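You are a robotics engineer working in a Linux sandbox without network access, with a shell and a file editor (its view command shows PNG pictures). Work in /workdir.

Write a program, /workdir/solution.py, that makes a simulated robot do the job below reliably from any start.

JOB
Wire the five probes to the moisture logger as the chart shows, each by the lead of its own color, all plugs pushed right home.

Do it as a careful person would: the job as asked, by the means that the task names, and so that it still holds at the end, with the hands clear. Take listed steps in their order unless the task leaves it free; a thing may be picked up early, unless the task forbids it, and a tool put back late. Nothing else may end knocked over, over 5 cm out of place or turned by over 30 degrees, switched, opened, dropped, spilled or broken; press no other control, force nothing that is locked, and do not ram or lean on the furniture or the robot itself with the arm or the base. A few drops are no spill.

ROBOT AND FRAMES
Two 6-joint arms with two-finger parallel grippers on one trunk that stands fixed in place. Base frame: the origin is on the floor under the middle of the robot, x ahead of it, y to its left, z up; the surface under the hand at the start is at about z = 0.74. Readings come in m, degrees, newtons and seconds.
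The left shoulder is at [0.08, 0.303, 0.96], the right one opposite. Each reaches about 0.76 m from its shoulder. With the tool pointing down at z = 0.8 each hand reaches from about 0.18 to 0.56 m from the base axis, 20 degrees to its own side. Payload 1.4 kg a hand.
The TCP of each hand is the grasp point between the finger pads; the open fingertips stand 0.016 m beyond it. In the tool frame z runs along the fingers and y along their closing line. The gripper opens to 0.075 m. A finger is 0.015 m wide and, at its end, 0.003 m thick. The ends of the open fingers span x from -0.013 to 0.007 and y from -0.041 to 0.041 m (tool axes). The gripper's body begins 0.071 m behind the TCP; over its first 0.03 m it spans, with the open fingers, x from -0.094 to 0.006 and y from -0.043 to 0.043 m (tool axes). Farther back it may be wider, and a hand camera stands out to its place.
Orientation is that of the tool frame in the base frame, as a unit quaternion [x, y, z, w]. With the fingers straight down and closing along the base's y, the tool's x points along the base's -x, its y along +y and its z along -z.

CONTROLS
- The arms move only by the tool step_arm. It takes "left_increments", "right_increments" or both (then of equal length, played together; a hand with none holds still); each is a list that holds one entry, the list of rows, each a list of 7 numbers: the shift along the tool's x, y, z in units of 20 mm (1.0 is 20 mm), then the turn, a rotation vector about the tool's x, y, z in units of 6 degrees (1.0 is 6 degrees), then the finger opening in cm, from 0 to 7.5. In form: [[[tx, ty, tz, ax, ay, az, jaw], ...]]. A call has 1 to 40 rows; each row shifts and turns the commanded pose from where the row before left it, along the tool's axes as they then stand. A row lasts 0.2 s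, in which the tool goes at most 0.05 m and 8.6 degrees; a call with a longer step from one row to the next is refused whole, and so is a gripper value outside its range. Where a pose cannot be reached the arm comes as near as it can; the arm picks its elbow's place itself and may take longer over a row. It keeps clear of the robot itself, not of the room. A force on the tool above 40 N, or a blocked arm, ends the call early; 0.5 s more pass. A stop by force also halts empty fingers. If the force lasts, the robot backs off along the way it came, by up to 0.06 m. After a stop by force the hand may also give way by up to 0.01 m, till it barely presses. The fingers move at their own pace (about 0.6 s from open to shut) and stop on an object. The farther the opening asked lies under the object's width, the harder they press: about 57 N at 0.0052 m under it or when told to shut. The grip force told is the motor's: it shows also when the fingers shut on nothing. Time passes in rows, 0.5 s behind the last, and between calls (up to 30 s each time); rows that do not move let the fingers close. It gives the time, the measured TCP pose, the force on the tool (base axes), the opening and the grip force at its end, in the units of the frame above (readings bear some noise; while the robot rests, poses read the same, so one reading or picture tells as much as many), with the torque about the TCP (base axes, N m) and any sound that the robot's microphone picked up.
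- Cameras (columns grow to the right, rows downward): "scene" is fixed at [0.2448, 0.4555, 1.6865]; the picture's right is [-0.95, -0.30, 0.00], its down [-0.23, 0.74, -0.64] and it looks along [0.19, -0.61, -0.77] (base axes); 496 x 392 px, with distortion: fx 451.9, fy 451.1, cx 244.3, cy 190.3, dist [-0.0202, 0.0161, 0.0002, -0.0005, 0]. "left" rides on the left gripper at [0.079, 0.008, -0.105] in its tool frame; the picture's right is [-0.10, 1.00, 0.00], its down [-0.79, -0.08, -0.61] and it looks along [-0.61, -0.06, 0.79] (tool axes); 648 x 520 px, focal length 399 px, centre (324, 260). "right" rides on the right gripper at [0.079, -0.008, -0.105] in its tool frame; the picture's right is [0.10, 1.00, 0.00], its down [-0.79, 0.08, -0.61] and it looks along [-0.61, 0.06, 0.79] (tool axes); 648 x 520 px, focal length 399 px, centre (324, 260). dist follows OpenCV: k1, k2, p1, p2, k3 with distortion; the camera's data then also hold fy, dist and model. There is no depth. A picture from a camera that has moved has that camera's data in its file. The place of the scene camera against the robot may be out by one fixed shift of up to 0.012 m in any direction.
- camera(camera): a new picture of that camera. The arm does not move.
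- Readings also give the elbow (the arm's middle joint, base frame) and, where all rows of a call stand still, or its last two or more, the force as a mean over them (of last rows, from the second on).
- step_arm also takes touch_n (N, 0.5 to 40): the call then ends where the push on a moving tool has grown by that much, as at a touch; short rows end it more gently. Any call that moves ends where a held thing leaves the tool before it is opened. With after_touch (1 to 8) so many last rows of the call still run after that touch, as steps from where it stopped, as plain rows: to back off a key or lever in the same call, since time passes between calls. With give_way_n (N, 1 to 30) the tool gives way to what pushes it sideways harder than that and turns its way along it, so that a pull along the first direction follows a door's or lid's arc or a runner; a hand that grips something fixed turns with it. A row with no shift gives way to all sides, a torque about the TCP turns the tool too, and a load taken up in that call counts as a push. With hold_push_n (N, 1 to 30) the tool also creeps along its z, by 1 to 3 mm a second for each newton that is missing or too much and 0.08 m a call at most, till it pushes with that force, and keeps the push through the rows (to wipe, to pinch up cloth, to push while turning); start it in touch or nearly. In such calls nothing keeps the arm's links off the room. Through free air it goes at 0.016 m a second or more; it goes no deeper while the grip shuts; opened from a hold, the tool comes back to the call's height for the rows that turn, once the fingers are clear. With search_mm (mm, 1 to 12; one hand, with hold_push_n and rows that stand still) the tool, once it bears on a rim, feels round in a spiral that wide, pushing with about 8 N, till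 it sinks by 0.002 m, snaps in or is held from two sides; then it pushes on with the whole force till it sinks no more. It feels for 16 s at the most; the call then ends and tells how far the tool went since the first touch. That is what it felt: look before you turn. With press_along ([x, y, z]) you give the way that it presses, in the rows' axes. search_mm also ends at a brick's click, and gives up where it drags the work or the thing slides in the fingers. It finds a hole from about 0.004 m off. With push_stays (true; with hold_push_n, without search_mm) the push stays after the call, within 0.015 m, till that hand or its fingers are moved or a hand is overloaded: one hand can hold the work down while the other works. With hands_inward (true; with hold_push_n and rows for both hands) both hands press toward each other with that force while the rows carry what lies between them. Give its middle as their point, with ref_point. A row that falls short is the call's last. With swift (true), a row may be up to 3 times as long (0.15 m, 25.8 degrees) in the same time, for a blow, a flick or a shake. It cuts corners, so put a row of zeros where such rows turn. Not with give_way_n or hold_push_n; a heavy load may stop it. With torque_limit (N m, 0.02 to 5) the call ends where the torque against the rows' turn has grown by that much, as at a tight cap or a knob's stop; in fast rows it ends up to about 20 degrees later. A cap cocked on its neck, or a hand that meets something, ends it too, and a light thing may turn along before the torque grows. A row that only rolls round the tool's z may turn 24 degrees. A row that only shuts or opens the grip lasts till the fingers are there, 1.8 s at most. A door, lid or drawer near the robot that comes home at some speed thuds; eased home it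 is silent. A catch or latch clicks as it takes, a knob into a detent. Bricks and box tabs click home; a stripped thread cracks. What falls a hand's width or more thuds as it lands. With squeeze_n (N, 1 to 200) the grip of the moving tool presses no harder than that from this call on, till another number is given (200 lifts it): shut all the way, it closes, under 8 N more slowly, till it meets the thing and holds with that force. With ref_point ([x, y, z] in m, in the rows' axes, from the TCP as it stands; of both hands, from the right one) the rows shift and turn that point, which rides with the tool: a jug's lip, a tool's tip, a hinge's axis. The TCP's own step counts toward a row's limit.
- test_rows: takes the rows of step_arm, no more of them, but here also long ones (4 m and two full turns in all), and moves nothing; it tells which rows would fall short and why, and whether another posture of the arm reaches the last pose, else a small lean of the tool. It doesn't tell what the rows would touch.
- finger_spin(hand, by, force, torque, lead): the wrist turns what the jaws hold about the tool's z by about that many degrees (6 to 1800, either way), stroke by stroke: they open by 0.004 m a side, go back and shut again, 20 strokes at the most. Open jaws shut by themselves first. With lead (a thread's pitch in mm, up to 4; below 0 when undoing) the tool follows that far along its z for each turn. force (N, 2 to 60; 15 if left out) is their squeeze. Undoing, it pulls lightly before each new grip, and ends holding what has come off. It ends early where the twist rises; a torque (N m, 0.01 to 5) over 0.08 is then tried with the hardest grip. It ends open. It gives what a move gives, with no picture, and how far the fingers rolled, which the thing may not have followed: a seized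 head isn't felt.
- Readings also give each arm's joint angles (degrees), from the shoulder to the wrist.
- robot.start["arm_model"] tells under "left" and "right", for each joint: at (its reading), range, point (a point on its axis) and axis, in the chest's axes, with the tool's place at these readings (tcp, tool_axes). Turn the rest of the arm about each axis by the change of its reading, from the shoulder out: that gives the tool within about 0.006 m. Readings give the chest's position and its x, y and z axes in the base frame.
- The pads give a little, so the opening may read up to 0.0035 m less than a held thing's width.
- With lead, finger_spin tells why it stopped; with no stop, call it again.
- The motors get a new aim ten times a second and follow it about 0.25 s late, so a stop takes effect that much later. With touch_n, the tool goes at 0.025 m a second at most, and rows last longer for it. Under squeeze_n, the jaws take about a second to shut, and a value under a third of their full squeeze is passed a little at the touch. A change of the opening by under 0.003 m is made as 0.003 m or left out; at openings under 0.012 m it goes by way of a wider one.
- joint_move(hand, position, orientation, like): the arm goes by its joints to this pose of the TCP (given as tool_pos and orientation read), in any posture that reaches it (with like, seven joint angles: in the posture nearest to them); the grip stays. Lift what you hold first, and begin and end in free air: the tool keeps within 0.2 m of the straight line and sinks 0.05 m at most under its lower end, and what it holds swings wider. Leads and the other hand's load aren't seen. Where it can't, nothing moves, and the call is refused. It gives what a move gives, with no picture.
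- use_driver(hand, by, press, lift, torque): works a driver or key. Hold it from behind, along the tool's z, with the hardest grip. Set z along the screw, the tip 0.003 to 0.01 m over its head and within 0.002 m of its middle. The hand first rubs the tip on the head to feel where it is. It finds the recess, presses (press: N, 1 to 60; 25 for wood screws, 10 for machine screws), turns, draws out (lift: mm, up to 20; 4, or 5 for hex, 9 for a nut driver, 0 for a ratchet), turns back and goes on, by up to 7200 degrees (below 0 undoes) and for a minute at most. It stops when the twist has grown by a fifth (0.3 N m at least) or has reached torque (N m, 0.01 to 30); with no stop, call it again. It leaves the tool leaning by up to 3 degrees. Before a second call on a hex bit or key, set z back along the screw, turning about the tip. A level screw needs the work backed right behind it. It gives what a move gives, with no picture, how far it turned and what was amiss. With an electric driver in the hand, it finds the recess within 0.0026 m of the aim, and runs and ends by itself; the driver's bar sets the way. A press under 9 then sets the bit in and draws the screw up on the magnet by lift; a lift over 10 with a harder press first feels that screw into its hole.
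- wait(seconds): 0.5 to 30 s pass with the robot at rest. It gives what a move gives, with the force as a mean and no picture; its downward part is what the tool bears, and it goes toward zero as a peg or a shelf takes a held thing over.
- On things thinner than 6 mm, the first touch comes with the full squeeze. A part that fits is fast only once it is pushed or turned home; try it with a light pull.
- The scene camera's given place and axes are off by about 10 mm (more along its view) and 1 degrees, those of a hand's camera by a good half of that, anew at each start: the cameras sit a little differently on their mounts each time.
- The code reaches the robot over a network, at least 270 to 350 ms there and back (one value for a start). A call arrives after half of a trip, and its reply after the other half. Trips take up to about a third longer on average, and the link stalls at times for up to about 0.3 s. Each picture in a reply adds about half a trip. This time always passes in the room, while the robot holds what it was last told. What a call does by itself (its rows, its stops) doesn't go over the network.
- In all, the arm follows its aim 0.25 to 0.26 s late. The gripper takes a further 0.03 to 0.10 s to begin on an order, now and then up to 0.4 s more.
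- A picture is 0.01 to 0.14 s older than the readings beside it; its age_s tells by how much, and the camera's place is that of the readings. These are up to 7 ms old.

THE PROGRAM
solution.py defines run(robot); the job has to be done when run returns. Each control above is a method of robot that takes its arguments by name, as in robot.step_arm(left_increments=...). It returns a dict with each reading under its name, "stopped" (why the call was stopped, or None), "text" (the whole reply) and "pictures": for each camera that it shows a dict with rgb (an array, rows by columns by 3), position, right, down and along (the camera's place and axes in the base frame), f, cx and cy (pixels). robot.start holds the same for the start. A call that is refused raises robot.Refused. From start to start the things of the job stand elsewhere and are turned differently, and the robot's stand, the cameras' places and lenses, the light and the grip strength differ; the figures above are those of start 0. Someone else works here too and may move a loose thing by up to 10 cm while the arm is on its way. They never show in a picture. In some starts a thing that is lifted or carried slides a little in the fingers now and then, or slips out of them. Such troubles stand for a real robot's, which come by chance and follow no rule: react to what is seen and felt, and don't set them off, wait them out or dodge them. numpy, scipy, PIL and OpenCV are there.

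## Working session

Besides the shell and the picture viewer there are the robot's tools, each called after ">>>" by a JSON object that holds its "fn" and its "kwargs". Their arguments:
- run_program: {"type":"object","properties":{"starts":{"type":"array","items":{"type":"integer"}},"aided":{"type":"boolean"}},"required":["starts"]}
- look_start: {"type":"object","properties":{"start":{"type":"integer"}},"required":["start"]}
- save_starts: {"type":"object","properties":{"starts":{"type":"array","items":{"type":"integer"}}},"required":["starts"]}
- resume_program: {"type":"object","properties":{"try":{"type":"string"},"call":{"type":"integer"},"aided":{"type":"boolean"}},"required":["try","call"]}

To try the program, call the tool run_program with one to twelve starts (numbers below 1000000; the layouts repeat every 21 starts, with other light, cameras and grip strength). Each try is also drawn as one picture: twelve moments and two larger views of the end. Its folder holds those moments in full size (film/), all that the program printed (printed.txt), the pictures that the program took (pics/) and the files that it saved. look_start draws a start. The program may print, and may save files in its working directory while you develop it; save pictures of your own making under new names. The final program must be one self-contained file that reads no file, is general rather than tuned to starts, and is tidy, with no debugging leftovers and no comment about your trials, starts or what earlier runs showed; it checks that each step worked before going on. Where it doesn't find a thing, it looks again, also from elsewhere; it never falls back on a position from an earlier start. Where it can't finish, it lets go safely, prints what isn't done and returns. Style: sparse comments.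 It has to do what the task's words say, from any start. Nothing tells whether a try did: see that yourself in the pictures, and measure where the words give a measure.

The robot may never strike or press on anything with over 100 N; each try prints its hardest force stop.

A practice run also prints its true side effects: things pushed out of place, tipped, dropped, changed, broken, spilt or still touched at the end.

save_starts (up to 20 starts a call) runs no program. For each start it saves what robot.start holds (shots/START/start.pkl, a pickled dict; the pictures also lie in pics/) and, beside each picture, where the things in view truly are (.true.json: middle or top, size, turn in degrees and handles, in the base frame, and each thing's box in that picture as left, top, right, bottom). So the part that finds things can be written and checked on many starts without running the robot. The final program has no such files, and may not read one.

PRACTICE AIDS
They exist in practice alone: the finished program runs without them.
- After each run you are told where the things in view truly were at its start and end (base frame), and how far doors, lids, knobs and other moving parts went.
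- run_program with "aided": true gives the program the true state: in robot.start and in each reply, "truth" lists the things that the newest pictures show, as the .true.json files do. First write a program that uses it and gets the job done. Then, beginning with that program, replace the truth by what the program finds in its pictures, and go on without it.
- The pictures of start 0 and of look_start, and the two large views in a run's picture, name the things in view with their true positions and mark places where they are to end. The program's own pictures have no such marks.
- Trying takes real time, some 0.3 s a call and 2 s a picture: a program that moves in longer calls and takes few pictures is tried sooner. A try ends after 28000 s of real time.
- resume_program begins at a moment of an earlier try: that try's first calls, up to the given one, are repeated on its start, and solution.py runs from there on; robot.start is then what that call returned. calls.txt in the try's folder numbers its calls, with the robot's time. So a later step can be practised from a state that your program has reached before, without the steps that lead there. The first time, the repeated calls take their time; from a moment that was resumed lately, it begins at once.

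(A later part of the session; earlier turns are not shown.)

```bash
cd /workdir && sed -n 351,700p src/job.py
```

```text
        p, first = arm.pose()[0] + 0.08 * UP, lay.poses[0][0]
        top, over = (hanging_pose(arm, at_height(point, HOIST_Z), lay.roll)[0] for point in (p, first))
        log('hoist', lay.line[0] * 1000, lay.line[-1] * 1000, round(lay.cost, 1), np.degrees([roll_of(arm), lay.roll]))
        return self.convey(arm, glide(arm, (p, roll_of(arm)), (at_height(p, HOIST_Z), lay.roll), 16),
                           glide(arm, (top, lay.roll), (over, lay.roll), int(8 + 45 * norm(over - top))),
                           glide(arm, (over, lay.roll), (first, lay.roll), 8), lay.poses)

    def draw_out(self, arm, anchor, way, lay):
        """Lift the held cord round its seated plug, neither taut nor slack, and lay the loose plug down."""
        reach, dome = way - 0.055, []
        ends = (np.r_[arm.pose()[0], roll_of(arm)], np.r_[lay.poses[0][0], lay.roll])
        for *point, roll in np.linspace(*ends, 24):
            offset = flat(point - anchor)
            offset *= min(0.8 * reach / max(norm(offset), 0.01), 1)
            dome.append(hanging_pose(arm, anchor + offset + np.sqrt(reach ** 2 - offset @ offset) * UP, roll))
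        log('draw', lay.line[3] * 1000, round(lay.cost, 1), np.degrees([ends[0][3], lay.roll]))
        return self.convey(arm, dome, lay.poses)

    def put_down(self, arm, colour, end, plug):
        """Lay the plug that the arm may still hold beside the logger."""
        lay = self.plan_put_down(arm, colour, end, plug) if arm.holds() else Lay(np.inf)
        log('put down', round(lay.cost, 1), lay.poses and (lay.line[0] * 1000, (lay.line[0] - lay.line[1])[:2] * 4000))
        done = False
        if lay.poses and self.bench.anchor(colour) is None:
            done = self.hoist(arm, lay)
        elif lay.poses:
            (p, R), = lay.poses
            done = (arm.travel(p + lay.line[1] - lay.line[0] + 0.06 * UP, R) and arm.move(p + 0.02 * UP, R, rest=0)
                    and arm.move(p, R, 0.008))
        self.leave(arm, colour, lay.line[1:2] if done else None)

    def move_by_plug(self, colour, end, planned):
        grasp = self.pick_up(planned, colour)
        if grasp:
            self.put_down(grasp.arm, colour, end, gripped(grasp))

    def move_by_cord(self, colour, planned, way, lay):
        arm, anchor = planned.arm, self.bench.anchor(colour)
        if not self.pick_up(planned, colour):
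            return
        if anchor is None:
            self.leave(arm, colour, lay.line[[9, 14]] if self.hoist(arm, lay) else None)
        else:
            self.leave(arm, colour, lay.line[3:4] if self.draw_out(arm, anchor, way, lay) else None)

    def drag(self, arm, lay):
        """Set the shut fingertips down behind a cord and draw them over the table."""
        log('drag', arm.side, lay.line * 1000, round(lay.cost, 1), 'lean', np.degrees(np.arccos(-lay.poses[0][1][2, 2])).round())
        p, R = lay.poses[0]
        self.bench.tried.append(lay.line[0])
        self.use(arm).settle()
        arm.jaw = 2.4
        if not arm.travel(p + 0.03 * UP, R):
            return
        arm.grip(0, 2)
        log("  look", arm.look().n)
        arm.move(p + 0.002 * UP, R, 0.008)
        for _ in range(6):
            if arm.rise(-0.004) > -0.002:
                break
        sink = (arm.pose()[0][2] - p[2] - 0.01) * UP
        arm.follow([pose for (a, A), (b, B) in zip(lay.poses, lay.poses[1:]) for pose in arm.line((a + sink, A), (b + sink, B), 0.007)])
        log("  look", arm.look().n)
        p, R = arm.pose()
        arm.move(p + 0.04 * UP, R, 0.012, 0)

    def sight_plug(self, arm, colour):
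        """How the plug sits in the fingers, looked at from more than one place if need be; None if it is gone."""
        for _ in range(3):
            if not arm.holds(PLUG):
                break
            plug = find_held(arm.look(), colour)
            if plug is not None:
                return plug
            p, R = arm.pose()
            arm.move(p + 0.03 * UP + 0.03 * unit(arm.base - flat(p)), R)
        return None

    def lever(self, arm, wall, held, goal, lever):
        """One stroke against a wall with the plug held loosely. Gives the pose at its end, or None."""
        inward, shares = wall[1], np.linspace(0, 1, 13)
        p, R = pivot_path(wall, held, goal, shares, lever)
        go = arm.move if norm(arm.pose()[0] - p[0]) < 0.1 else arm.travel
        if not (go(p[0] - 0.02 * inward + 0.06 * UP, R[0]) and arm.move(p[0] - 0.012 * inward, R[0], 0.015, 0)):
            return None
        arm.grip(0, 2, squeeze_n=1)
        # The arm yields like a spring, so it is aimed beyond the path by as much as it falls short.
        beyond, step = 0.002, 0.008
        for stage in (np.arange(7), np.arange(7, 13), [12, 12], [12, 12], [12, 12]):
            lead = beyond + step * np.minimum(np.arange(1, len(stage) + 1) / 2, 1)
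            if not (arm.follow(list(zip(p[stage] + np.outer(lead, inward), R[stage]))) and arm.holds(PLUG)):
                break
            end, k, beyond = arm.pose(), stage[-1], lead[-1]
            step = np.clip((p[k] - end[0] + (R[k] - end[1]) @ PINCH) @ inward, -0.006, 0.006)
            log('  stage', np.round([1000 * beyond, 1000 * step, np.degrees(np.arcsin(-end[1][:, 2] @ inward))], 1))
            if k == 12 and step < 0.0015:
                break
        end = arm.pose()
        arm.move(end[0] - 0.01 * inward, end[1], 0.01, 0)
        arm.grip(0, 2, squeeze_n=200)
        arm.move(end[0] - 0.03 * inward + 0.065 * UP, end[1])
        return end

    def stand_up(self, arm, colour, held, goal):
        """Lever the plug against a wall until it points nearly along the fingers."""
        plug, wall, deeper = find_held(arm.look(), colour, held - 8, held + 8) or held_at(held), None, 0
        for stroke in range(4):
            last, wall = wall, plan_pivot(arm, self.bench, colour, held, goal, arm.pose()[0])[1]
            if wall is None or not arm.holds(PLUG):
                break
            deeper *= last is not None and norm(flat(wall[0] - last[0])) < 0.04
            log('wall', wall[0] * 1000, wall[1][:2] * 100, wall[2], 'goal', goal, 'deeper', round(deeper * 1000, 1))
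            end = self.lever(arm, (wall[0] + deeper * wall[1], *wall[1:]), held, goal, norm(plug[0] - PINCH))
            plug = self.sight_plug(arm, colour)
            if plug is None or angle_of(plug) < goal + 7 + 2 * stroke:
                break
            held = angle_of(plug) + 4
            if end is None or stroke > 0:
                self.bench.stalled.append(wall[0])
            if end is not None:
                deeper = np.clip((end[0] + end[1] @ plug[0] - wall[0]) @ wall[1] + PIN_RADIUS, -0.004, 0.03)
        arm.held = plug
        return plug is not None and 3 < angle_of(plug) < 46

    def sight_hole(self, arm, colour, end, trail):
        """Hold the plug upright over its hole. Gives the hole's place and the pattern round it, or None."""
        bench = self.bench
        for attempt in range(4):
            hole = bench.hole(colour, end)
            cost, R = plan_seat(arm, bench, hole, arm.held, turn(UP * (0, 0, 1.2, -1.2)[attempt]) @ trail)
            if cost == np.inf or not arm.travel(hole + 0.022 * UP - R @ arm.held[0], R):
                return None
            view, angle = arm.look(), angle_of(arm.held)
            bench.note(view)
            plug = find_held(view, colour, -10, 54)
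            if plug is not None and plug[2] > arm.held[2] - 0.3:
                arm.held = plug
            if abs(angle_of(arm.held) - angle) > 2.5 and not attempt:
                continue
            seen = find_hole(view, hole, 0.012) if norm(bench.hole(colour, end) - hole) < 0.008 else None
            log('  hole', view.n, None if seen is None else (seen - hole) * 1000, 'seat', round(cost, 1), true_held(view, colour))
            if seen is not None:
                grid = level_grid(seen, 0, (0.018, 0.018), 0.0003)
                return seen, pattern(view, grid, lengths(grid - seen) < 0.002 + (PORT_RADIUS if end == "port" else SOCKET_RADIUS))
            arm.move(hole + 0.12 * UP - R @ arm.held[0], R)
            bench.note(arm.look())
        return None

    def insert(self, arm, colour, end, trail):
        """Set the pin down, see how far off the hole it is and set it down again, till it sinks in; then push it home."""
        sighted = self.sight_hole(arm, colour, end, trail)
        if sighted is None:
            return False
        hole, patch = sighted
        R = arm.pose()[1]
        away = unit(flat(hole - arm.eye(*arm.pose())[0]))
        aside = np.cross(UP, away)

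        def offset():
            view = arm.look()
            score, shift = match(pattern(view, level_grid(hole, 0, (0.028, 0.028), 0.0003)), patch)
            miss = view.on_plane(view.project(arm.tip()), hole[2]) - hole - 0.0003 * np.r_[shift, 0]
            log('  offset', view.n, np.array([miss @ away, miss @ aside]) * 1000, 'score', round(float(score), 2), 'shift', shift * 0.3, 'tip', (arm.tip() - hole) * 1000, true_held(view, colour))
            return miss

        arc, target = arm.jacobian()[:, 1], hole + 0.003 * away + 0.002 * aside
        arm.move(target + 0.01 * arc / arc[2] - R @ arm.held[0], R, 0.008)
        arm.snapped, level, near = False, None, 0
        for _ in range(12):
            if not arm.holds(PLUG):
                return False
            if level:
                arm.steer(target)
            arm.touch_down(level or hole[2], bool(level))
            miss, z = offset(), arm.tip()[2]
            level = z if level is None or abs(z - level - 0.001) < 0.003 or z > level else level
            if abs(miss @ aside) < 0.0025 and miss @ away < 0.0025:
                if 0.0006 < norm(miss) < 0.0025:
                    arm.press(-4 * UP - 2 * unit(miss))
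                arm.press(-12 * UP, 3)
                log('  pressed', round((arm.tip()[2] - level) * 1000, 1))
                if arm.snapped or (arm.tip()[2] < level - 0.0035 and offset() @ away < -0.003):
                    return self.push_home(arm, hole, away, level)
                arm.press(-UP, 2)
                miss = offset()
                if arm.tip()[2] < level - 0.0015 and miss @ away < -0.0025:
                    return self.push_home(arm, hole, away, level)
                near += norm(miss) < 0.0012
            target = arm.tip() - miss + 0.0004 * min(near, 4) * turn(UP * 2.4 * near) @ away
            arm.rise(level + 0.005 - arm.tip()[2] + 0.01 * (miss @ away < -0.006))
        return False

    def push_home(self, arm, hole, away, level):
        """Push ever harder, rocking the plug, until it snaps in. Where it sticks part way, grip it anew."""
        pivot, aside = hole - 0.004 * UP, np.cross(UP, away)
        rocks = ((21, -3, 0), (25, -3, 0), (25, -6, 0), (25, 0, 0), (25, 3, 0), (25, -9, 0), (25, -4, 4), (25, -4, -4),
                 (25, -12, 0), (29, -6, 0), (33, -3, 0), (36, 0, 0))
        for _ in range(3):
            for force in (16, 21):
                if not arm.snapped:
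                    arm.press(-force * UP, 2)
                    log('  push', force, 0, 0, arm.snapped)
            p, R = arm.pose()
            for force, a, b in rocks:
                if arm.snapped or not arm.holds(PLUG):
                    break
                tilt = turn(np.radians(a) * aside + np.radians(b) * away)
                arm.press(-force * UP, 2, arm.joints(pivot + tilt @ (p - pivot), tilt @ R))
                log('  push', force, a, b, arm.snapped)
            arm.press(0 * UP, 2)
            log('  pushed', arm.snapped, 'depth', round((level - arm.tip()[2]) * 1000, 1))
            if arm.snapped or arm.tip()[2] > level - 0.005 or not arm.holds(PLUG):
                break
            arm.grip(1.9, 2)
            arm.grip(0, 3)
        return arm.snapped

    def seat(self, arm, colour, end, trail):
        """Insert the held plug; if that fails, see anew how it sits in the fingers and try once more."""
        for _ in range(2):
            if self.insert(arm, colour, end, trail):
                return True
            p, R = arm.pose()
            arm.move(p + 0.03 * UP, R, 0.006, 0)
            plug = self.sight_plug(arm, colour)
            if plug is None or not 3 < angle_of(plug) < 46:
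                break
            arm.held = plug
        return False

    def plug_in(self, colour, end, planned, goal):
        arm, bench, grasp = planned.arm, self.bench, self.pick_up(planned, colour)
        if grasp is None:
            return
        trail, places = heading(0), []
        ready = self.stand_up(arm, colour, angle_of(gripped(grasp)), goal)
        if ready and bench.anchor(colour) is None:
            lay = plan_trail(arm, bench, colour, end, arm.held, self.seats(colour, other(end)))
            trail, places = unit(lay.line[1] - lay.line[0]), [lay.line[3]]
            ready = self.hoist(arm, lay)
        if ready and self.seat(arm, colour, end, trail):
            bench.seated.add((colour, end))
            bench.tried, bench.doubted, bench.stalled = [], [], []
            log('SEATED', colour, end)
            self.leave(arm, colour, places)
        else:
            log('FAILED', colour, end)
            self.put_down(arm, colour, end, arm.held or gripped(grasp))
            self.inspect(bench.ports()[2])

    def advance(self, colour, end, limit):
        """Plug in if the cost of that is under the limit; else bring the lead to a better place and return False."""
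        bench = self.bench
        for look in (self.locate, self.search):
            views = look(colour)
            cost, grasp, goal = self.plan_plugging(colour, end)
            log('plan', colour, end, round(cost, 1))
            if cost < limit:
                self.plug_in(colour, end, grasp, goal)
                return True
            grasp = self.plan_by_plug(colour, end)
            if grasp.cost < 18:
                self.move_by_plug(colour, end, grasp)
                return False
        traced, cord, drags = self.traced(colour, views), Grasp(np.inf), []
        if len(traced[0]):
            bench.cords[colour] = traced[0]
            cord, way, lay = self.plan_by_cord(colour, end, views, traced)
            if bench.anchor(colour) is None and min(cord.cost + 4, grasp.cost) > 22:
                drags = [(arm, drag) for arm in self.arms for drag in [plan_drag(arm, bench, *traced)] if drag.poses]
        if drags:
            self.drag(*min(drags, key=lambda drag: drag[1].cost))
        elif cord.cost + 4 < grasp.cost:
            self.move_by_cord(colour, cord, way, lay)
        elif grasp.arm:
            self.move_by_plug(colour, end, grasp)
        return False

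    def open_ends(self, colour):
        return [end for end in ENDS if (colour, end) not in self.bench.seated]

    def wire(self, colour):
        moves = 0
        for _ in range(10):
            if not self.open_ends(colour) or moves > 6:
                break
            checkpoint(self)
            try:
                moves = 0 if self.advance(colour, self.open_ends(colour)[0], 9 + 4 * moves) else moves + 1
            except (self.robot.Refused, ValueError) as trouble:
                log('! TROUBLE', __import__('traceback').format_exc())
                print(f"A try at the {colour} lead was broken off: {trouble}")
                self.busy.settle()
                self.leave(self.busy, colour, None)
                moves += 1

    def order(self):
        """The leads that lie nearest come first, as their places are needed for laying out the others."""
        def rank(colour):
            depth = max((place[0] for place in self.bench.places[colour]), default=1)
            return 200 * depth + min(self.plan_plugging(colour, ENDS[0])[0], 20)

        return sorted((colour for colour in COLOURS if self.open_ends(colour)), key=rank)

    def verify(self):
        """Look over all the holes; one that is empty in two pictures has lost its plug."""
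        bench, views = self.bench, []
        for hole in sorted((bench.hole(*key) for key in bench.seated), key=lambda hole: hole[1]):
            if sum(view.shows(hole + circle(0.02, 8)).all() and norm(view.origin - hole) < 0.4 for view in views) < 2:
                views += self.inspect(hole + [0, 0.06, 0], 0.3, (25, -25))
        for (colour, end), count in collections.Counter(key for view in views for key in bench.empty_holes(view)).items():
            log('! EMPTY', colour, end, count)
            if count > 1:
                bench.seated.remove((colour, end))
                bench.expect(colour, bench.hole(colour, end))


def run(robot):
    job = Job(Spy(robot)) if not RESUME else restore(robot)
    try:
        if not job.bench.wiring:
            job.survey()
        for _ in range(3):
            for colour in job.order():
                job.wire(colour)
            job.verify()
            if not any(map(job.open_ends, COLOURS)):
                break
    except (Unfinished, robot.Refused) as trouble:
        print("Stopped early:", trouble)
    finally:
        dump(job)
    job.park(job.busy)
    for colour in COLOURS:
        for end in job.open_ends(colour):
            print(f"Not done: the {colour} lead is not in its {end}.")
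```

```bash
cd /workdir && cat param; ls runs/034_start47/ runs/034_start47/film | head -100; sed -n '/CHECKPOINT 55/,/CHECKPOINT 1[3-9][0-9]/p' runs/034_start47/log.txt | cut -c1-200 | head -200
```

```text
{'limit':1300}
runs/034_start47/:
calls.txt
ck103.pkl
ck1052.pkl
ck1082.pkl
ck1108.pkl
ck1126.pkl
ck1148.pkl
ck1200.pkl
ck1255.pkl
ck1294.pkl
ck139.pkl
ck174.pkl
ck196.pkl
ck234.pkl
ck271.pkl
ck307.pkl
ck329.pkl
ck366.pkl
ck399.pkl
ck509.pkl
ck55.pkl
ck559.pkl
ck607.pkl
ck627.pkl
ck631.pkl
ck680.pkl
ck736.pkl
ck767.pkl
ck771.pkl
ck776.pkl
ck798.pkl
ck978.pkl
ck985.pkl
film
film.png
log.txt
pics
printed.txt
solution.py
state.pkl

runs/034_start47/film:
00_0s.png
01_63s.png
02_131s.png
03_283s.png
04_469s.png
05_730s.png
06_1066s.png
07_1325s.png
08_1637s.png
09_2129s.png
10_2621s.png
11_3176s.png
CHECKPOINT 55
#57 right t 170.2 p [ 395.5 -472.7  908.5] lag [ 0.   1.2 -1.5  0.8 -0.5 -0.5] F [-7.4  4.  -2.9] open 75.0 0.0 elbow 76.2 76.2 
#58 pic right p [ 395.5 -472.7  908.5]
  lid 58 0.59 [ 0.6 -0.2] share 0.22
located blue [ 378.7 -491.4  746.5][-30.8  95.1] [ 424.6 -475.8  746.5][-31.5  94.9] 1 views TRUE [ 386. -487.  746.]90 [ 431. -472.  746.]90
    option right [ 378.7 -491.4  746.5] seat 0.6 22 grasp 0.0 usual 2.2 extra 0.7
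    option right [ 424.6 -475.8  746.5] seat 0.6 22 grasp 0.0 usual 2.2 extra 0.3
plan blue port 0.3
grasp right 0.0065 [ 424.6 -475.8  746.5] cost 0.0 [-0.  0. 15.] 0.031
#60 right t 176.3 p [ 429.9 -494.5  815.9] lag [ 0.4  1.2 -1.  -0.8 -0.8  0.8] F [-9.1  5.5  0.6] open 31.0 0.0 elbow 56.1 56.2 
#61 pic right p [ 429.9 -494.5  815.9]
  seen 61 (array([0.2, 1.1, 0. ]), array([-31.8,  94.8]))
#62 right t 178.7 p [ 426.8 -482.9  780.3] lag [ 0.3  1.4  0.2 -0.5 -0.7  0.6] F [ 0.6 -1.7  1.7] open 31.0 0.0 elbow 63.3 63.5 
#63 pic right p [ 426.8 -482.9  780.3]
  seen 63 (array([-0.1, -0.2,  0. ]), array([-32.1,  94.7]))
#64 right t 180.6 p [ 424.5 -481.6  769.8] lag [ 0.3  0.8  0.3 -1.4 -0.7 -0.4] F [-5.7  3.3  1. ] open 31.0 0.1 elbow 63.4 63.3 
#65 right t 182.2 p [ 429.7 -484.1  768.5] lag [ 0.3 -0.8  0.5 -0.8  0.   0.6] F [ 1.9 -2.9 -1.3] open 31.0 0.1 elbow 63.3 63.6 
#66 right t 184.0 p [ 427.2 -480.   756.6] lag [ 0.2  1.8  0.4 -0.6 -0.1  0.6] F [ 1.2 -1.7  4.1] open 31.0 0.0 elbow 65.5 65.7 
#67 right t 185.4 p [ 426.6 -480.9  756.7] lag [ 0.2  2.3 -0.  -0.2  0.1  0.1] F [-4.6  2.9  5.4] open 31.0 0.1 elbow 65.5 65.5 
  off [-1.5 -0.2 -0.6]
#68 right t 187.7 p [ 423.  -480.3  756.4] lag [ 0.1  2.1  0.2 -1.1 -0.5  0.2] F [-8.5  4.7  6.1] open 12.1 17.6 elbow 65.4 65.3 
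#69 right t 188.9 p [ 422.8 -480.4  756.4] lag [ 0.2  2.3 -0.1 -0.9 -0.5  0.1] F [-8.8  4.8  5.8] open 11.5 51.7 elbow 65.4 65.6 
  off3 [ 0.1 -3.6  0.1]
#70 right t 191.3 p [ 429.2 -495.7  810.1] lag [-0.4 -1.3 -1.5  1.1 -0.9 -0.8] F [-1.   2.2 -2.9] open 11.5 51.2 elbow 55.7 55.7 
  holds True 0.0115
#71 pic right p [ 430.5 -493.1  810.1]
  held 71 blue alpha 70.0 [2.7 0.2] score 8.8 TRUE 75
wall [ 424.2 -346.2  749. ] [  2.2 100. ] [15.] goal 22 deeper 0
#72 right t 196.4 p [ 422.8 -388.9  831.6] lag [ 0.5  0.7  0.8 -0.7  0.8  0.8] F [ 2.2 -0.1  2.3] open 11.5 51.4 elbow 102.4 102.4 
#73 right t 198.0 p [ 418.5 -382.6  773.1] lag [ 0.4  0.8  1.1 -2.2  0.6  0.7] F [-0.6 -0.4  2.6] open 11.5 51.5 elbow 106.9 106.9 
#74 right t 199.3 p [ 420.9 -383.2  771.1] lag [ 0.4  0.8  0.6 -0.8  0.7  0.7] F [ 0.7 -1.7  1.9] open 12.4 5.6 elbow 107.4 107.4 
#75 right t 201.9 p [ 421.8 -364.1  783.4] lag [ 0.2 -1.5 -1.   0.8 -3.  -0.5] F [-1.2 -0.6 -4.4] open 12.7 4.7 elbow 106.9 106.8 
  stage [10.   2.4 12.5]
#76 right t 204.3 p [ 422.4 -363.1  790.3] lag [ 0.4  1.4 -1.4  1.2 -3.6 -0.6] F [-6.1  1.1 -0.4] open 12.7 5.2 elbow 104.3 104.3 
  stage [12.4  3.4 -1. ]
#77 right t 206.4 p [ 422.2 -356.5  789.9] lag [ 1.   1.3  0.6  0.9 -3.3  0.5] F [-1.7 -2.6  2.5] open 12.7 4.7 elbow 104.4 104.4 
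  stage [15.8 -3.3 -1.4]
#78 right t 207.5 p [ 423.6 -362.7  792.1] lag [-0.5  1.  -0.8  0.2 -1.5 -1. ] F [-6.4  1.9  0.4] open 12.7 4.6 elbow 103.4 103.3 
#79 right t 208.7 p [ 424.2 -359.9  793.4] lag [-0.1  1.  -0.7  0.1 -0.6 -0.4] F [-3.6  1.8  0.5] open 11.8 53.3 elbow 103.2 103.2 
#80 right t 210.7 p [ 420.3 -387.1  856. ] lag [-0.1 -0.8 -1.3  0.5  0.7 -0.5] F [-0.3  0.9 -3.2] open 11.8 53.2 elbow 96.4 96.4 
#81 pic right p [ 420.3 -387.1  856. ]
  held 81 blue alpha 24.0 [-0.3  0.2] score 10.3 TRUE -28/26
hoist [ 414.1 -404.9  740. ] [ 403.6 -554.6  740. ] 16.2 [ -78.5 -107.7]
#82 right t 219.4 p [ 421.9 -387.9 1381.6] lag [-0.   0.8 -1.5 -0.5 -0.2  0.8] F [-2.3  3.  -8.8] open 11.8 53.4 elbow 46.2 46.3 
#83 right t 224.1 p [ 449.  -561.5 1384.7] lag [ 0.   0.7 -0.9 -1.6  0.9  0.9] F [-2.6  2.9 -6. ] open 11.8 52.9 elbow 47.3 47.6 
#84 right t 228.3 p [ 448.6 -559.  1197.1] lag [ 0.7 -0.4  0.6  0.3  1.  -0.2] F [ 1.8 -2.6  3.4] open 11.8 52.9 elbow 48.9 49.0 
#85 right t 235.3 p [ 428.6 -112.   903.6] lag [ 0.2  1.2 -1.7 -0.4  0.6  0.8] F [-7.7 -3.6 -2. ] open 11.8 52.4 elbow 81.9 82.0 
#86 right t 238.4 p [ 430.1 -129.8  844.4] lag [ 0.1  1.4  0.4 -0.4  0.9 -0.6] F [-0.2  0.7  2.8] open 11.8 52.9 elbow 87.0 87.1 
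#87 pic right p [ 430.1 -129.8  844.4]
  lid 87 0.66 [ 3.2 -0.8] share 0.7
  held 87 blue alpha 26.0 [-0.  -0.2] score 10.1 TRUE 21/26
  hole 87 [-0.3 -2.   0. ] seat 1.9 true [0.442, -0.138, 0.83] tilt 3 yaw -57.0
#88 right t 240.6 p [ 439.2 -137.   833.2] lag [-0.3  1.4  0.2 -0.4  0.7 -0.5] F [-0.3 -0.6  3. ] open 11.8 52.8 elbow 87.4 87.3 
#89 right t 242.0 p [ 434.9 -135.4  824.6] lag [-0.1  2.3 -0.3 -0.   0.1 -0.1] F [-5.2 -3.3  3.7] open 11.8 52.7 elbow 87.4 87.4 
#90 right t 243.4 p [ 434.9 -135.   824.4] lag [-0.1  2.8 -0.4  0.2 -0.  -0.1] F [-3.6 -2.2  5.6] open 11.8 53.6 elbow 87.3 87.5 
#91 pic right p [ 434.9 -135.   824.4]
  offset 91 [7.5 2.8] score 0.89 shift [-1.1  1.7] tip [ 3.3 -1.   2.7] true [0.448, -0.145, 0.811] tilt 3 yaw -57.0
#92 right t 245.3 p [ 435.7 -134.4  827. ] lag [-0.1 -1.5  0.1 -0.3 -0.1 -0.1] F [ 4.4  4.1 -1.8] open 11.8 53.0 elbow 87.3 87.3 
  steer [  6.4 -20.7]
#93 right t 247.3 p [ 430.3 -130.   825.7] lag [-0.1 -0.1 -0.2  0.6 -0.6  0.1] F [-0.3  0.  -0.7] open 11.8 53.2 elbow 87.3 87.3 
  steer [-0.1  0.6]
#94 right t 248.8 p [ 430.2 -129.6  824.9] lag [-0.1  1.5 -0.3  0.2  0.1 -0. ] F [-2.1 -0.6  2. ] open 11.8 53.1 elbow 87.3 87.4 
#95 pic right p [ 430.2 -129.6  824.9]
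  offset 95 [0.1 0.3] score 0.89 shift [-1.1  2.5] tip [-2.1  5.4  3.1] true [0.443, -0.14, 0.811] tilt 5 yaw -57.0
#96 right t 251.0 p [ 428.1 -128.1  816.6] lag [-0.1  3.8  1.8  0.3 -1.8  0.1] F [ 0.9  0.  11.8] open 11.8 53.1 elbow 88.3 88.3 
  pressed -8.4
#97 pic right p [ 428.1 -128.1  816.6]
  offset 97 [-8.5 -0.3] score 0.84 shift [-2.9  4.6] tip [-4.5  7.1 -5.3] true [0.442, -0.14, 0.804] tilt 5 yaw -57.0
#98 right t 252.9 p [ 428.1 -127.8  815.4] lag [-0.   5.4  3.2 -1.1 -2.8  0.3] F [ 0.2  0.7 18.2] open 11.8 52.6 elbow 88.4 88.3 
  push 16 0 0 False
#99 right t 254.4 p [ 426.1 -128.3  813.3] lag [-0.1  6.9  3.7 -1.3 -3.4  0.4] F [ 0.1  0.7 24. ] open 11.8 53.1 elbow 88.8 88.7 
  push 21 0 0 False
#100 right t 255.8 p [ 424.8 -126.5  806.8] lag [-0.   6.3  3.6  0.6 -3.   0.7] F [ 1.4 -0.3 20.7] open 11.8 53.4 elbow 88.7 88.8 ['heard: snap']
  push 21 -3 0 True
#101 right t 257.2 p [ 428.  -126.5  810.9] lag [-0.1  0.4  0.3 -0.1 -0.7 -0.2] F [1.4 1.5 3. ] open 11.8 52.7 elbow 88.4 88.5 
  pushed True depth 13.8
SEATED blue port
#102 right t 258.5 p [ 427.5 -126.2  810.7] lag [-0.   0.4  0.2  0.  -0.4 -0.1] F [-2.9 -0.4  0.3] open 23.6 0.0 elbow 88.4 88.6 
#103 right t 260.3 p [ 428.3 -126.3  857.7] lag [ 0.  -1.4 -1.2  1.2 -0.4  0. ] F [-1.   0.3 -3.4] open 23.6 0.1 elbow 83.4 83.5 
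CHECKPOINT 103
#104 right t 265.6 p [ 381.1 -487.1  901.7] lag [-0.   0.7  1.  -0.8 -0.2 -0.3] F [ 1.9 -0.4  2.5] open 74.4 0.0 elbow 79.6 79.5 
#105 pic right p [ 381.1 -487.1  901.7]
located blue 1 views TRUE [ 336. -213.  488.]2 [ 441. -138.  797.]1
plan blue probe inf
#106 right t 270.1 p [ 348.6 -248.4 1035.5] lag [ 0.2 -0.9  0.9  0.5  0.5 -0.3] F [6.4 0.5 3.3] open 74.4 0.0 elbow 80.1 80.1 
#107 pic right p [ 349.  -250.4 1035.5]
  lid 107 0.64 [1.5 0.4] share 1.0
#108 right t 275.2 p [ 412.1 -287.3 1038.8] lag [-0.4  1.2 -1.5  0.9 -0.4 -0.6] F [-6.8 -0.8 -4.5] open 74.4 0.0 elbow 74.7 74.6 
#109 pic right p [ 412.  -284.8 1038.8]
#110 right t 282.9 p [ 372.8 -179.9 1038.2] lag [ 0.3 -1.1  0.8 -0.8  0.5  0.7] F [6.7 1.  3.8] open 74.4 0.0 elbow 79.7 79.6 
#111 pic right p [ 373.6 -182.1 1038.2]
  lid 109 0.66 [-1.9 -0.3] share 0.9
  lid 111 0.69 [ 2.2 -2.1] share 0.96
  traced blue [107, 109, 111] 70 0.17
#112 right t 288.4 p [ 279.2 -249.1  991.7] lag [ 0.3 -0.9  1.  -1.  -0.4 -0.5] F [3.6 1.2 1.4] open 74.4 0.1 elbow 102.5 102.5 
#113 pic right p [ 279.2 -249.1  991.7]
  lid 113 0.6 [0.8 0.6] share 0.84
#114 right t 293.4 p [ 347.4 -283.1  989.1] lag [-0.3  0.9 -1.1 -0.3  0.5 -0.4] F [-5.2 -0.3 -3.5] open 74.4 0.1 elbow 98.5 98.6 
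#115 pic right p [ 347.2 -281.1  989.1]
#116 right t 301.2 p [ 298.5 -177.7  990.3] lag [ 0.5 -0.8  0.6  0.6 -0.4  0.8] F [5.4 1.1 2.1] open 74.4 0.0 elbow 102.5 102.5 
#117 pic right p [ 299.4 -179.4  990.3]
  lid 115 0.74 [-1.   0.2] share 0.72
  lid 117 0.62 [ 1.4 -2.3] share 0.91
  traced blue [107, 109, 111, 113, 115, 117] 109 0.18
#118 right t 307.1 p [ 341.4 -187.1 1044.7] lag [ 0.4  1.1 -1.3  0.8  0.4 -0.4] F [-6.4 -2.5 -5.3] open 74.4 0.1 elbow 80.7 80.7 
#119 pic right p [ 341.4 -187.1 1044.7]
  lid 119 0.65 [ 1.7 -0.2] share 0.87
#120 right t 312.1 p [ 410.1 -209.3 1054.9] lag [-0.4  1.2 -1.8  1.2 -0.4 -0.5] F [-7.6 -2.2 -5.7] open 74.4 0.1 elbow 74.7 74.8 
#121 pic right p [ 409.4 -206.9 1054.9]
#122 right t 320.0 p [ 347.8 -112.7 1052.5] lag [ 0.4 -0.8  0.2 -0.3  0.5  1.1] F [4.2 0.1 1.7] open 74.4 0.1 elbow 80.4 80.4 
#123 pic right p [ 349.1 -114.7 1052.5]
  lid 121 0.58 [-1.4 -0.8] share 0.57
  lid 123 0.62 [ 2.4 -1.9] share 0.82
  traced blue [107, 109, 111, 113, 115, 117, 119, 121, 123] 125 0.18
located blue 9 views TRUE [ 329.9 -212.3  488. ]2 [ 434.9 -137.3  797. ]1
plan blue probe inf
  by cord left [ 339.  -220.2  746. ] 30.2 26.08 0.16
  by cord right [ 339.  -220.2  746. ] 20.06 20.24 0.16
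grasp right 0.002 [ 339.  -220.2  746. ] cost 20.1 [ -0.   0. -12.] 0.022
#125 right t 339.3 p [ 324.8 -231.4  818.6] lag [-0.2  1.   0.5 -0.7 -0.5 -0.7] F [-0.5  0.9  3.2] open 22.0 0.1 elbow 130.4 130.4 
#126 pic right p [ 324.2 -229.5  818.6]
  seen 126 (array([ 0., -0.,  0.]), array([-80.3, -59.6]))
#127 right t 341.5 p [ 328.1 -225.2  783.5] lag [ 0.4  1.1  0.3 -1.   0.6  0.6] F [ 0.7 -1.1  2.3] open 22.0 0.0 elbow 131.8 131.7 
#128 pic right p [ 328.6 -227.1  783.5]
  seen 128 (array([ 0.6, -0.8,  0. ]), array([-80.3, -59.6]))
#129 right t 343.4 p [ 334.3 -226.   774.6] lag [ 0.4  1.  -1.  -1.   0.4  0.5] F [-3.2 -2.1  1.6] open 22.0 0.0 elbow 131.2 131.2 
#130 right t 345.4 p [ 335.5 -223.8  756.8] lag [ 0.4  1.1  0.6 -0.9 -0.6  0.5] F [ 1.  -1.4  3.3] open 22.0 0.1 elbow 131.6 131.6 
#131 right t 347.0 p [ 335.3 -223.4  755. ] lag [ 0.3  1.9  0.8 -1.9 -0.6  0.5] F [-1.6 -1.4  8.6] open 22.0 0.4 elbow 131.7 131.6 
#132 right t 348.5 p [ 335.3 -223.9  754.9] lag [ 0.1  2.6  0.  -0.3  0.   0.1] F [-4.7 -2.  10.8] open 21.7 0.0 elbow 131.5 131.4 
  off [3.2 0.2 5.7]
#133 right t 350.9 p [ 335.5 -223.8  755. ] lag [-0.   2.4  0.4 -0.8 -0.2 -0.1] F [-3.  -2.3 10.9] open 3.1 22.4 elbow 131.1 131.0 
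#134 right t 352.2 p [ 335.5 -223.8  755. ] lag [-0.   2.4  0.4 -0.8 -0.2 -0.1] F [-2.5 -1.6 10.6] open 3.1 22.1 elbow 131.1 131.0 
  off3 [3.1 0.2 5.6]
#135 right t 353.9 p [ 333.8 -226.9  780.3] lag [-0.4 -1.1  0.5  0.8 -0.7 -0.7] F [ 3.4  1.9 -2.3] open 3.1 22.2 elbow 131.4 131.4 
  holds True 0.0031
draw [ 407.8 -494.7  740. ] 20.2 [21.2 68.7]
#136 right t 361.4 p [ 425.8 -220.9  888.1] lag [-0.2  0.8 -0.8 -0.1  0.3 -0.7] F [-9.  -2.  -2.4] open 3.1 22.3 elbow 87.6 87.5 
#137 right t 364.1 p [ 427.3 -184.7  817.8] lag [ 0.5  1.5  0.7 -1.3 -0.7 -0.9] F [ 0.2 -1.9  4.4] open 3.1 22.2 elbow 92.3 92.3 
#138 right t 365.4 p [ 426.7 -185.8  816. ] lag [ 0.3  1.2  0.7 -1.4 -0.4 -0.7] F [-0.9 -1.6  4.3] open 24.2 0.1 elbow 92.4 92.3 
#139 right t 367.2 p [ 427.5 -185.5  862.6] lag [ 0.3 -1.7 -0.9  0.8 -0.4 -0.7] F [ 0.1 -1.1 -3.2] open 24.2 0.5 elbow 86.9 86.8 
CHECKPOINT 139
CHECKPOINT 559
#560 right t 1530.5 p [ 387.9 -577.1  901.4] lag [ 0.2  1.4  0.   0.2 -0.7 -0.8] F [-2.   1.3  1.1] open 75.0 0.0 elbow 54.9 55.0 
#561 pic right p [ 386.  -579.4  901.4]
located yellow [ 439.4 -495.1  746.5][ 28.5 -95.9] 1 views TRUE [ 402.9 -226.3  797. ]1 [ 439.9 -495.3  747. ]90
    option right [ 439.4 -495.1  746.5] seat 0.4 22 grasp 8.1 usual 2.7 extra 8.0
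plan yellow probe 8.0
grasp right 0.0065 [ 439.4 -495.1  746.5] cost 8.1 [12.  0. 15.] 0.026661739893460924
#563 right t 1541.2 p [ 435.4 -476.7  895. ] lag [ 0.4  0.1  0.8 -1.5  1.  -0.7] F [ 2.4 -0.6  1.7] open 26.4 0.0 elbow 96.0 95.9 
#564 right t 1543.3 p [ 437.1 -476.9  813.7] lag [ 0.3  0.9  0.8 -1.   0.7 -0.4] F [ 0.3 -0.1  2.3] open 26.4 0.1 elbow 104.0 104.0 
#565 pic right p [ 437.1 -476.9  813.7]
  seen 565 (array([0.8, 2.3, 0. ]), array([ 28.9, -95.7]))
#566 right t 1545.5 p [ 436.4 -487.5  778.7] lag [-0.1  1.   0.5 -0.7  0.7 -0.4] F [ 0.2 -0.2  2.6] open 26.4 0.3 elbow 105.3 105.3 
#567 pic right p [ 436.4 -487.5  778.7]
  seen 567 (array([-0.9, -3.5,  0. ]), array([ 28.4, -95.9]))
#568 right t 1547.2 p [ 437.8 -492.5  770.1] lag [-0.3  0.9 -0.8 -1.   0.6 -0.5] F [-5.9  1.8  1. ] open 26.4 0.0 elbow 104.8 104.8 
#569 right t 1549.0 p [ 437.9 -492.4  754.3] lag [-0.4  1.3  0.9 -1.7 -0.7 -0.5] F [-0.7  1.3  5.9] open 26.4 0.9 elbow 105.0 104.9 
#570 right t 1550.4 p [ 437.9 -492.5  753.9] lag [-0.4  2.1  1.  -2.6 -0.8 -0.5] F [0.2 2.6 8.1] open 26.4 0.7 elbow 105.0 104.9 
#571 right t 1551.8 p [ 437.6 -492.2  753.6] lag [-0.1  2.5 -0.  -0.3 -0.3 -0.1] F [-5.9  3.2  7.3] open 26.4 0.2 elbow 104.7 104.7 
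  off [-2.   1.3  2.4]
#572 right t 1553.8 p [ 437.7 -492.5  753.5] lag [-0.2  2.4  0.2 -0.4 -0.5 -0.1] F [-7.2  3.3  8.4] open 12.1 17.6 elbow 104.6 104.5 
#573 right t 1555.0 p [ 438.  -492.6  753.6] lag [-0.2  2.4  0.2 -0.4 -0.7 -0.1] F [-5.8  2.7  8.5] open 11.8 52.8 elbow 104.5 104.5 
  off3 [-1.5  1.   2.6]
#574 right t 1557.2 p [ 440.1 -475.8  813.5] lag [ 0.3 -1.5 -0.6  0.4 -0.7  0.6] F [-0.3  0.2 -4.5] open 11.8 52.0 elbow 103.6 103.6 
  holds True 0.0118
#575 pic right p [ 438.9 -478.4  813.5]
  held 575 yellow alpha 67.3 [0.6 0.2] score 9.1 TRUE 75
wall [ 407.7 -346.7  749. ] [-8.2 99.7] [15.3] goal 22 deeper 0
#576 right t 1566.7 p [ 406.4 -387.7  942. ] lag [ 0.1  0.7  1.1 -2.2  0.5  0.7] F [-1.1 -0.4  1.2] open 11.8 51.3 elbow 90.3 90.2 
#577 right t 1568.9 p [ 409.8 -388.   830.5] lag [ 0.1  0.7  0.9 -1.   0.6  0.6] F [ 0.6 -0.9  1.9] open 11.8 51.6 elbow 106.8 106.8 
#578 right t 1570.5 p [ 406.  -380.7  771.9] lag [ 0.4  0.8  1.1 -2.1  0.6  0.8] F [ 0.5 -1.2  2.6] open 11.8 51.7 elbow 111.6 111.6 
#579 right t 1571.8 p [ 408.4 -381.   769.9] lag [ 0.3  0.8  0.5 -0.6  0.6  0.6] F [ 1.5 -1.4  1.8] open 12.7 4.8 elbow 112.1 112.2 
#580 right t 1574.4 p [ 408.8 -362.1  782.9] lag [ 0.  -1.4 -0.9  1.2 -2.8 -0.8] F [-1.5 -0.8 -3. ] open 12.7 4.3 elbow 111.6 111.6 
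  stage [10.   1.2 12.6]
#581 right t 1576.9 p [ 409.9 -363.8  788.3] lag [ 0.2  1.2 -0.9  1.5 -3.6 -0.7] F [-6.2  0.6  0.2] open 12.7 5.4 elbow 106.9 106.8 
  stage [11.2  4.6 -0.9]
#582 right t 1579.0 p [ 410.7 -357.2  788.1] lag [ 1.  -1.1  0.9  0.4 -3.   0.5] F [ 5.3 -4.5 -2.2] open 12.7 4.8 elbow 107.2 107.3 
  stage [15.7 -2.  -1.3]
#583 right t 1580.2 p [ 415.2 -362.3  791.3] lag [-0.7  1.2 -0.9  0.6 -1.1 -1. ] F [-6.6  2.7  1.3] open 12.7 4.5 elbow 106.0 106.0 
#584 right t 1581.4 p [ 415.7 -359.9  791.3] lag [-0.6  1.  -0.5  0.2 -0.9 -0.8] F [-7.4  3.   0.6] open 11.8 53.2 elbow 105.7 105.6 
#585 right t 1583.4 p [ 413.2 -389.   853.1] lag [-0.2 -1.1 -1.   0.6  0.3 -0.5] F [-0.3  0.9 -3.5] open 11.8 53.3 elbow 98.1 98.2 
#586 pic right p [ 413.2 -389.   853.1]
  held 586 yellow alpha 27.0 [-2.7  0.2] score 10.9 TRUE 28
#587 right t 1591.7 p [ 553.9 -366.3  864.8] lag [ 0.3  1.1  0.7 -1.2  0.4 -0.7] F [ 0.9 -0.8  3.3] open 11.8 53.0 elbow 79.7 79.5 
#588 pic right p [ 553.5 -369.8  864.8]
  held 588 yellow alpha 26.5 [-2.7 -0.1] score 10.5 TRUE 26/28
  hole 588 [-0.7 -0.7  0. ] seat 0.2 true [0.566, -0.371, 0.856] tilt 1 yaw -73.0
#589 right t 1593.9 p [ 560.7 -369.9  853.1] lag [ 0.4  0.9 -0.8 -1.2  0.6  0.7] F [-10.3  -0.2  -0.1] open 11.8 52.5 elbow 77.6 77.6 
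#590 right t 1595.3 p [ 559.  -370.2  844.7] lag [ 0.1  1.3 -0.1 -0.   0.2  0. ] F [-5.8  0.   1. ] open 11.8 52.9 elbow 77.6 77.5 
#591 right t 1596.7 p [ 558.9 -370.4  844.4] lag [ 0.   1.6 -0.1 -0.2  0.  -0. ] F [-11.8   1.7   2.2] open 11.8 53.2 elbow 77.4 77.4 
#592 pic right p [ 558.9 -370.4  844.4]
  offset 592 [3.3 0.1] score 0.79 shift [-0.2 -0.3] tip [ 2.3 -0.4  0.7] true [0.571, -0.371, 0.836] tilt 3 yaw -73.0
#593 right t 1598.7 p [ 559.2 -370.6  846.2] lag [-0.  -1.4 -0.1 -0.2 -0.1 -0. ] F [ 1.6  0.  -2.1] open 11.8 52.7 elbow 77.4 77.3 
  steer [7.5 0. ]
#594 right t 1600.8 p [ 558.3 -370.8  845.5] lag [ 0.  -0.1 -0.2  1.1 -0.  -0.1] F [-3.8 -0.1 -1.3] open 11.8 53.3 elbow 77.4 77.2 
  steer [ 5.6 -0.9]
#595 right t 1602.8 p [ 554.9 -369.9  844.6] lag [-0.   0.  -0.2  0.9 -0.5  0. ] F [-2.5  0.3 -1. ] open 11.8 53.1 elbow 77.3 77.3 
  steer [-3.   0.7]
#596 right t 1604.9 p [ 554.9 -371.1  844.8] lag [ 0.1  0.1 -0.3 -0.7  0.6 -0. ] F [-2.5  0.7 -0.5] open 11.8 53.3 elbow 77.3 77.4 
  steer [-2.5 -2.9]
```

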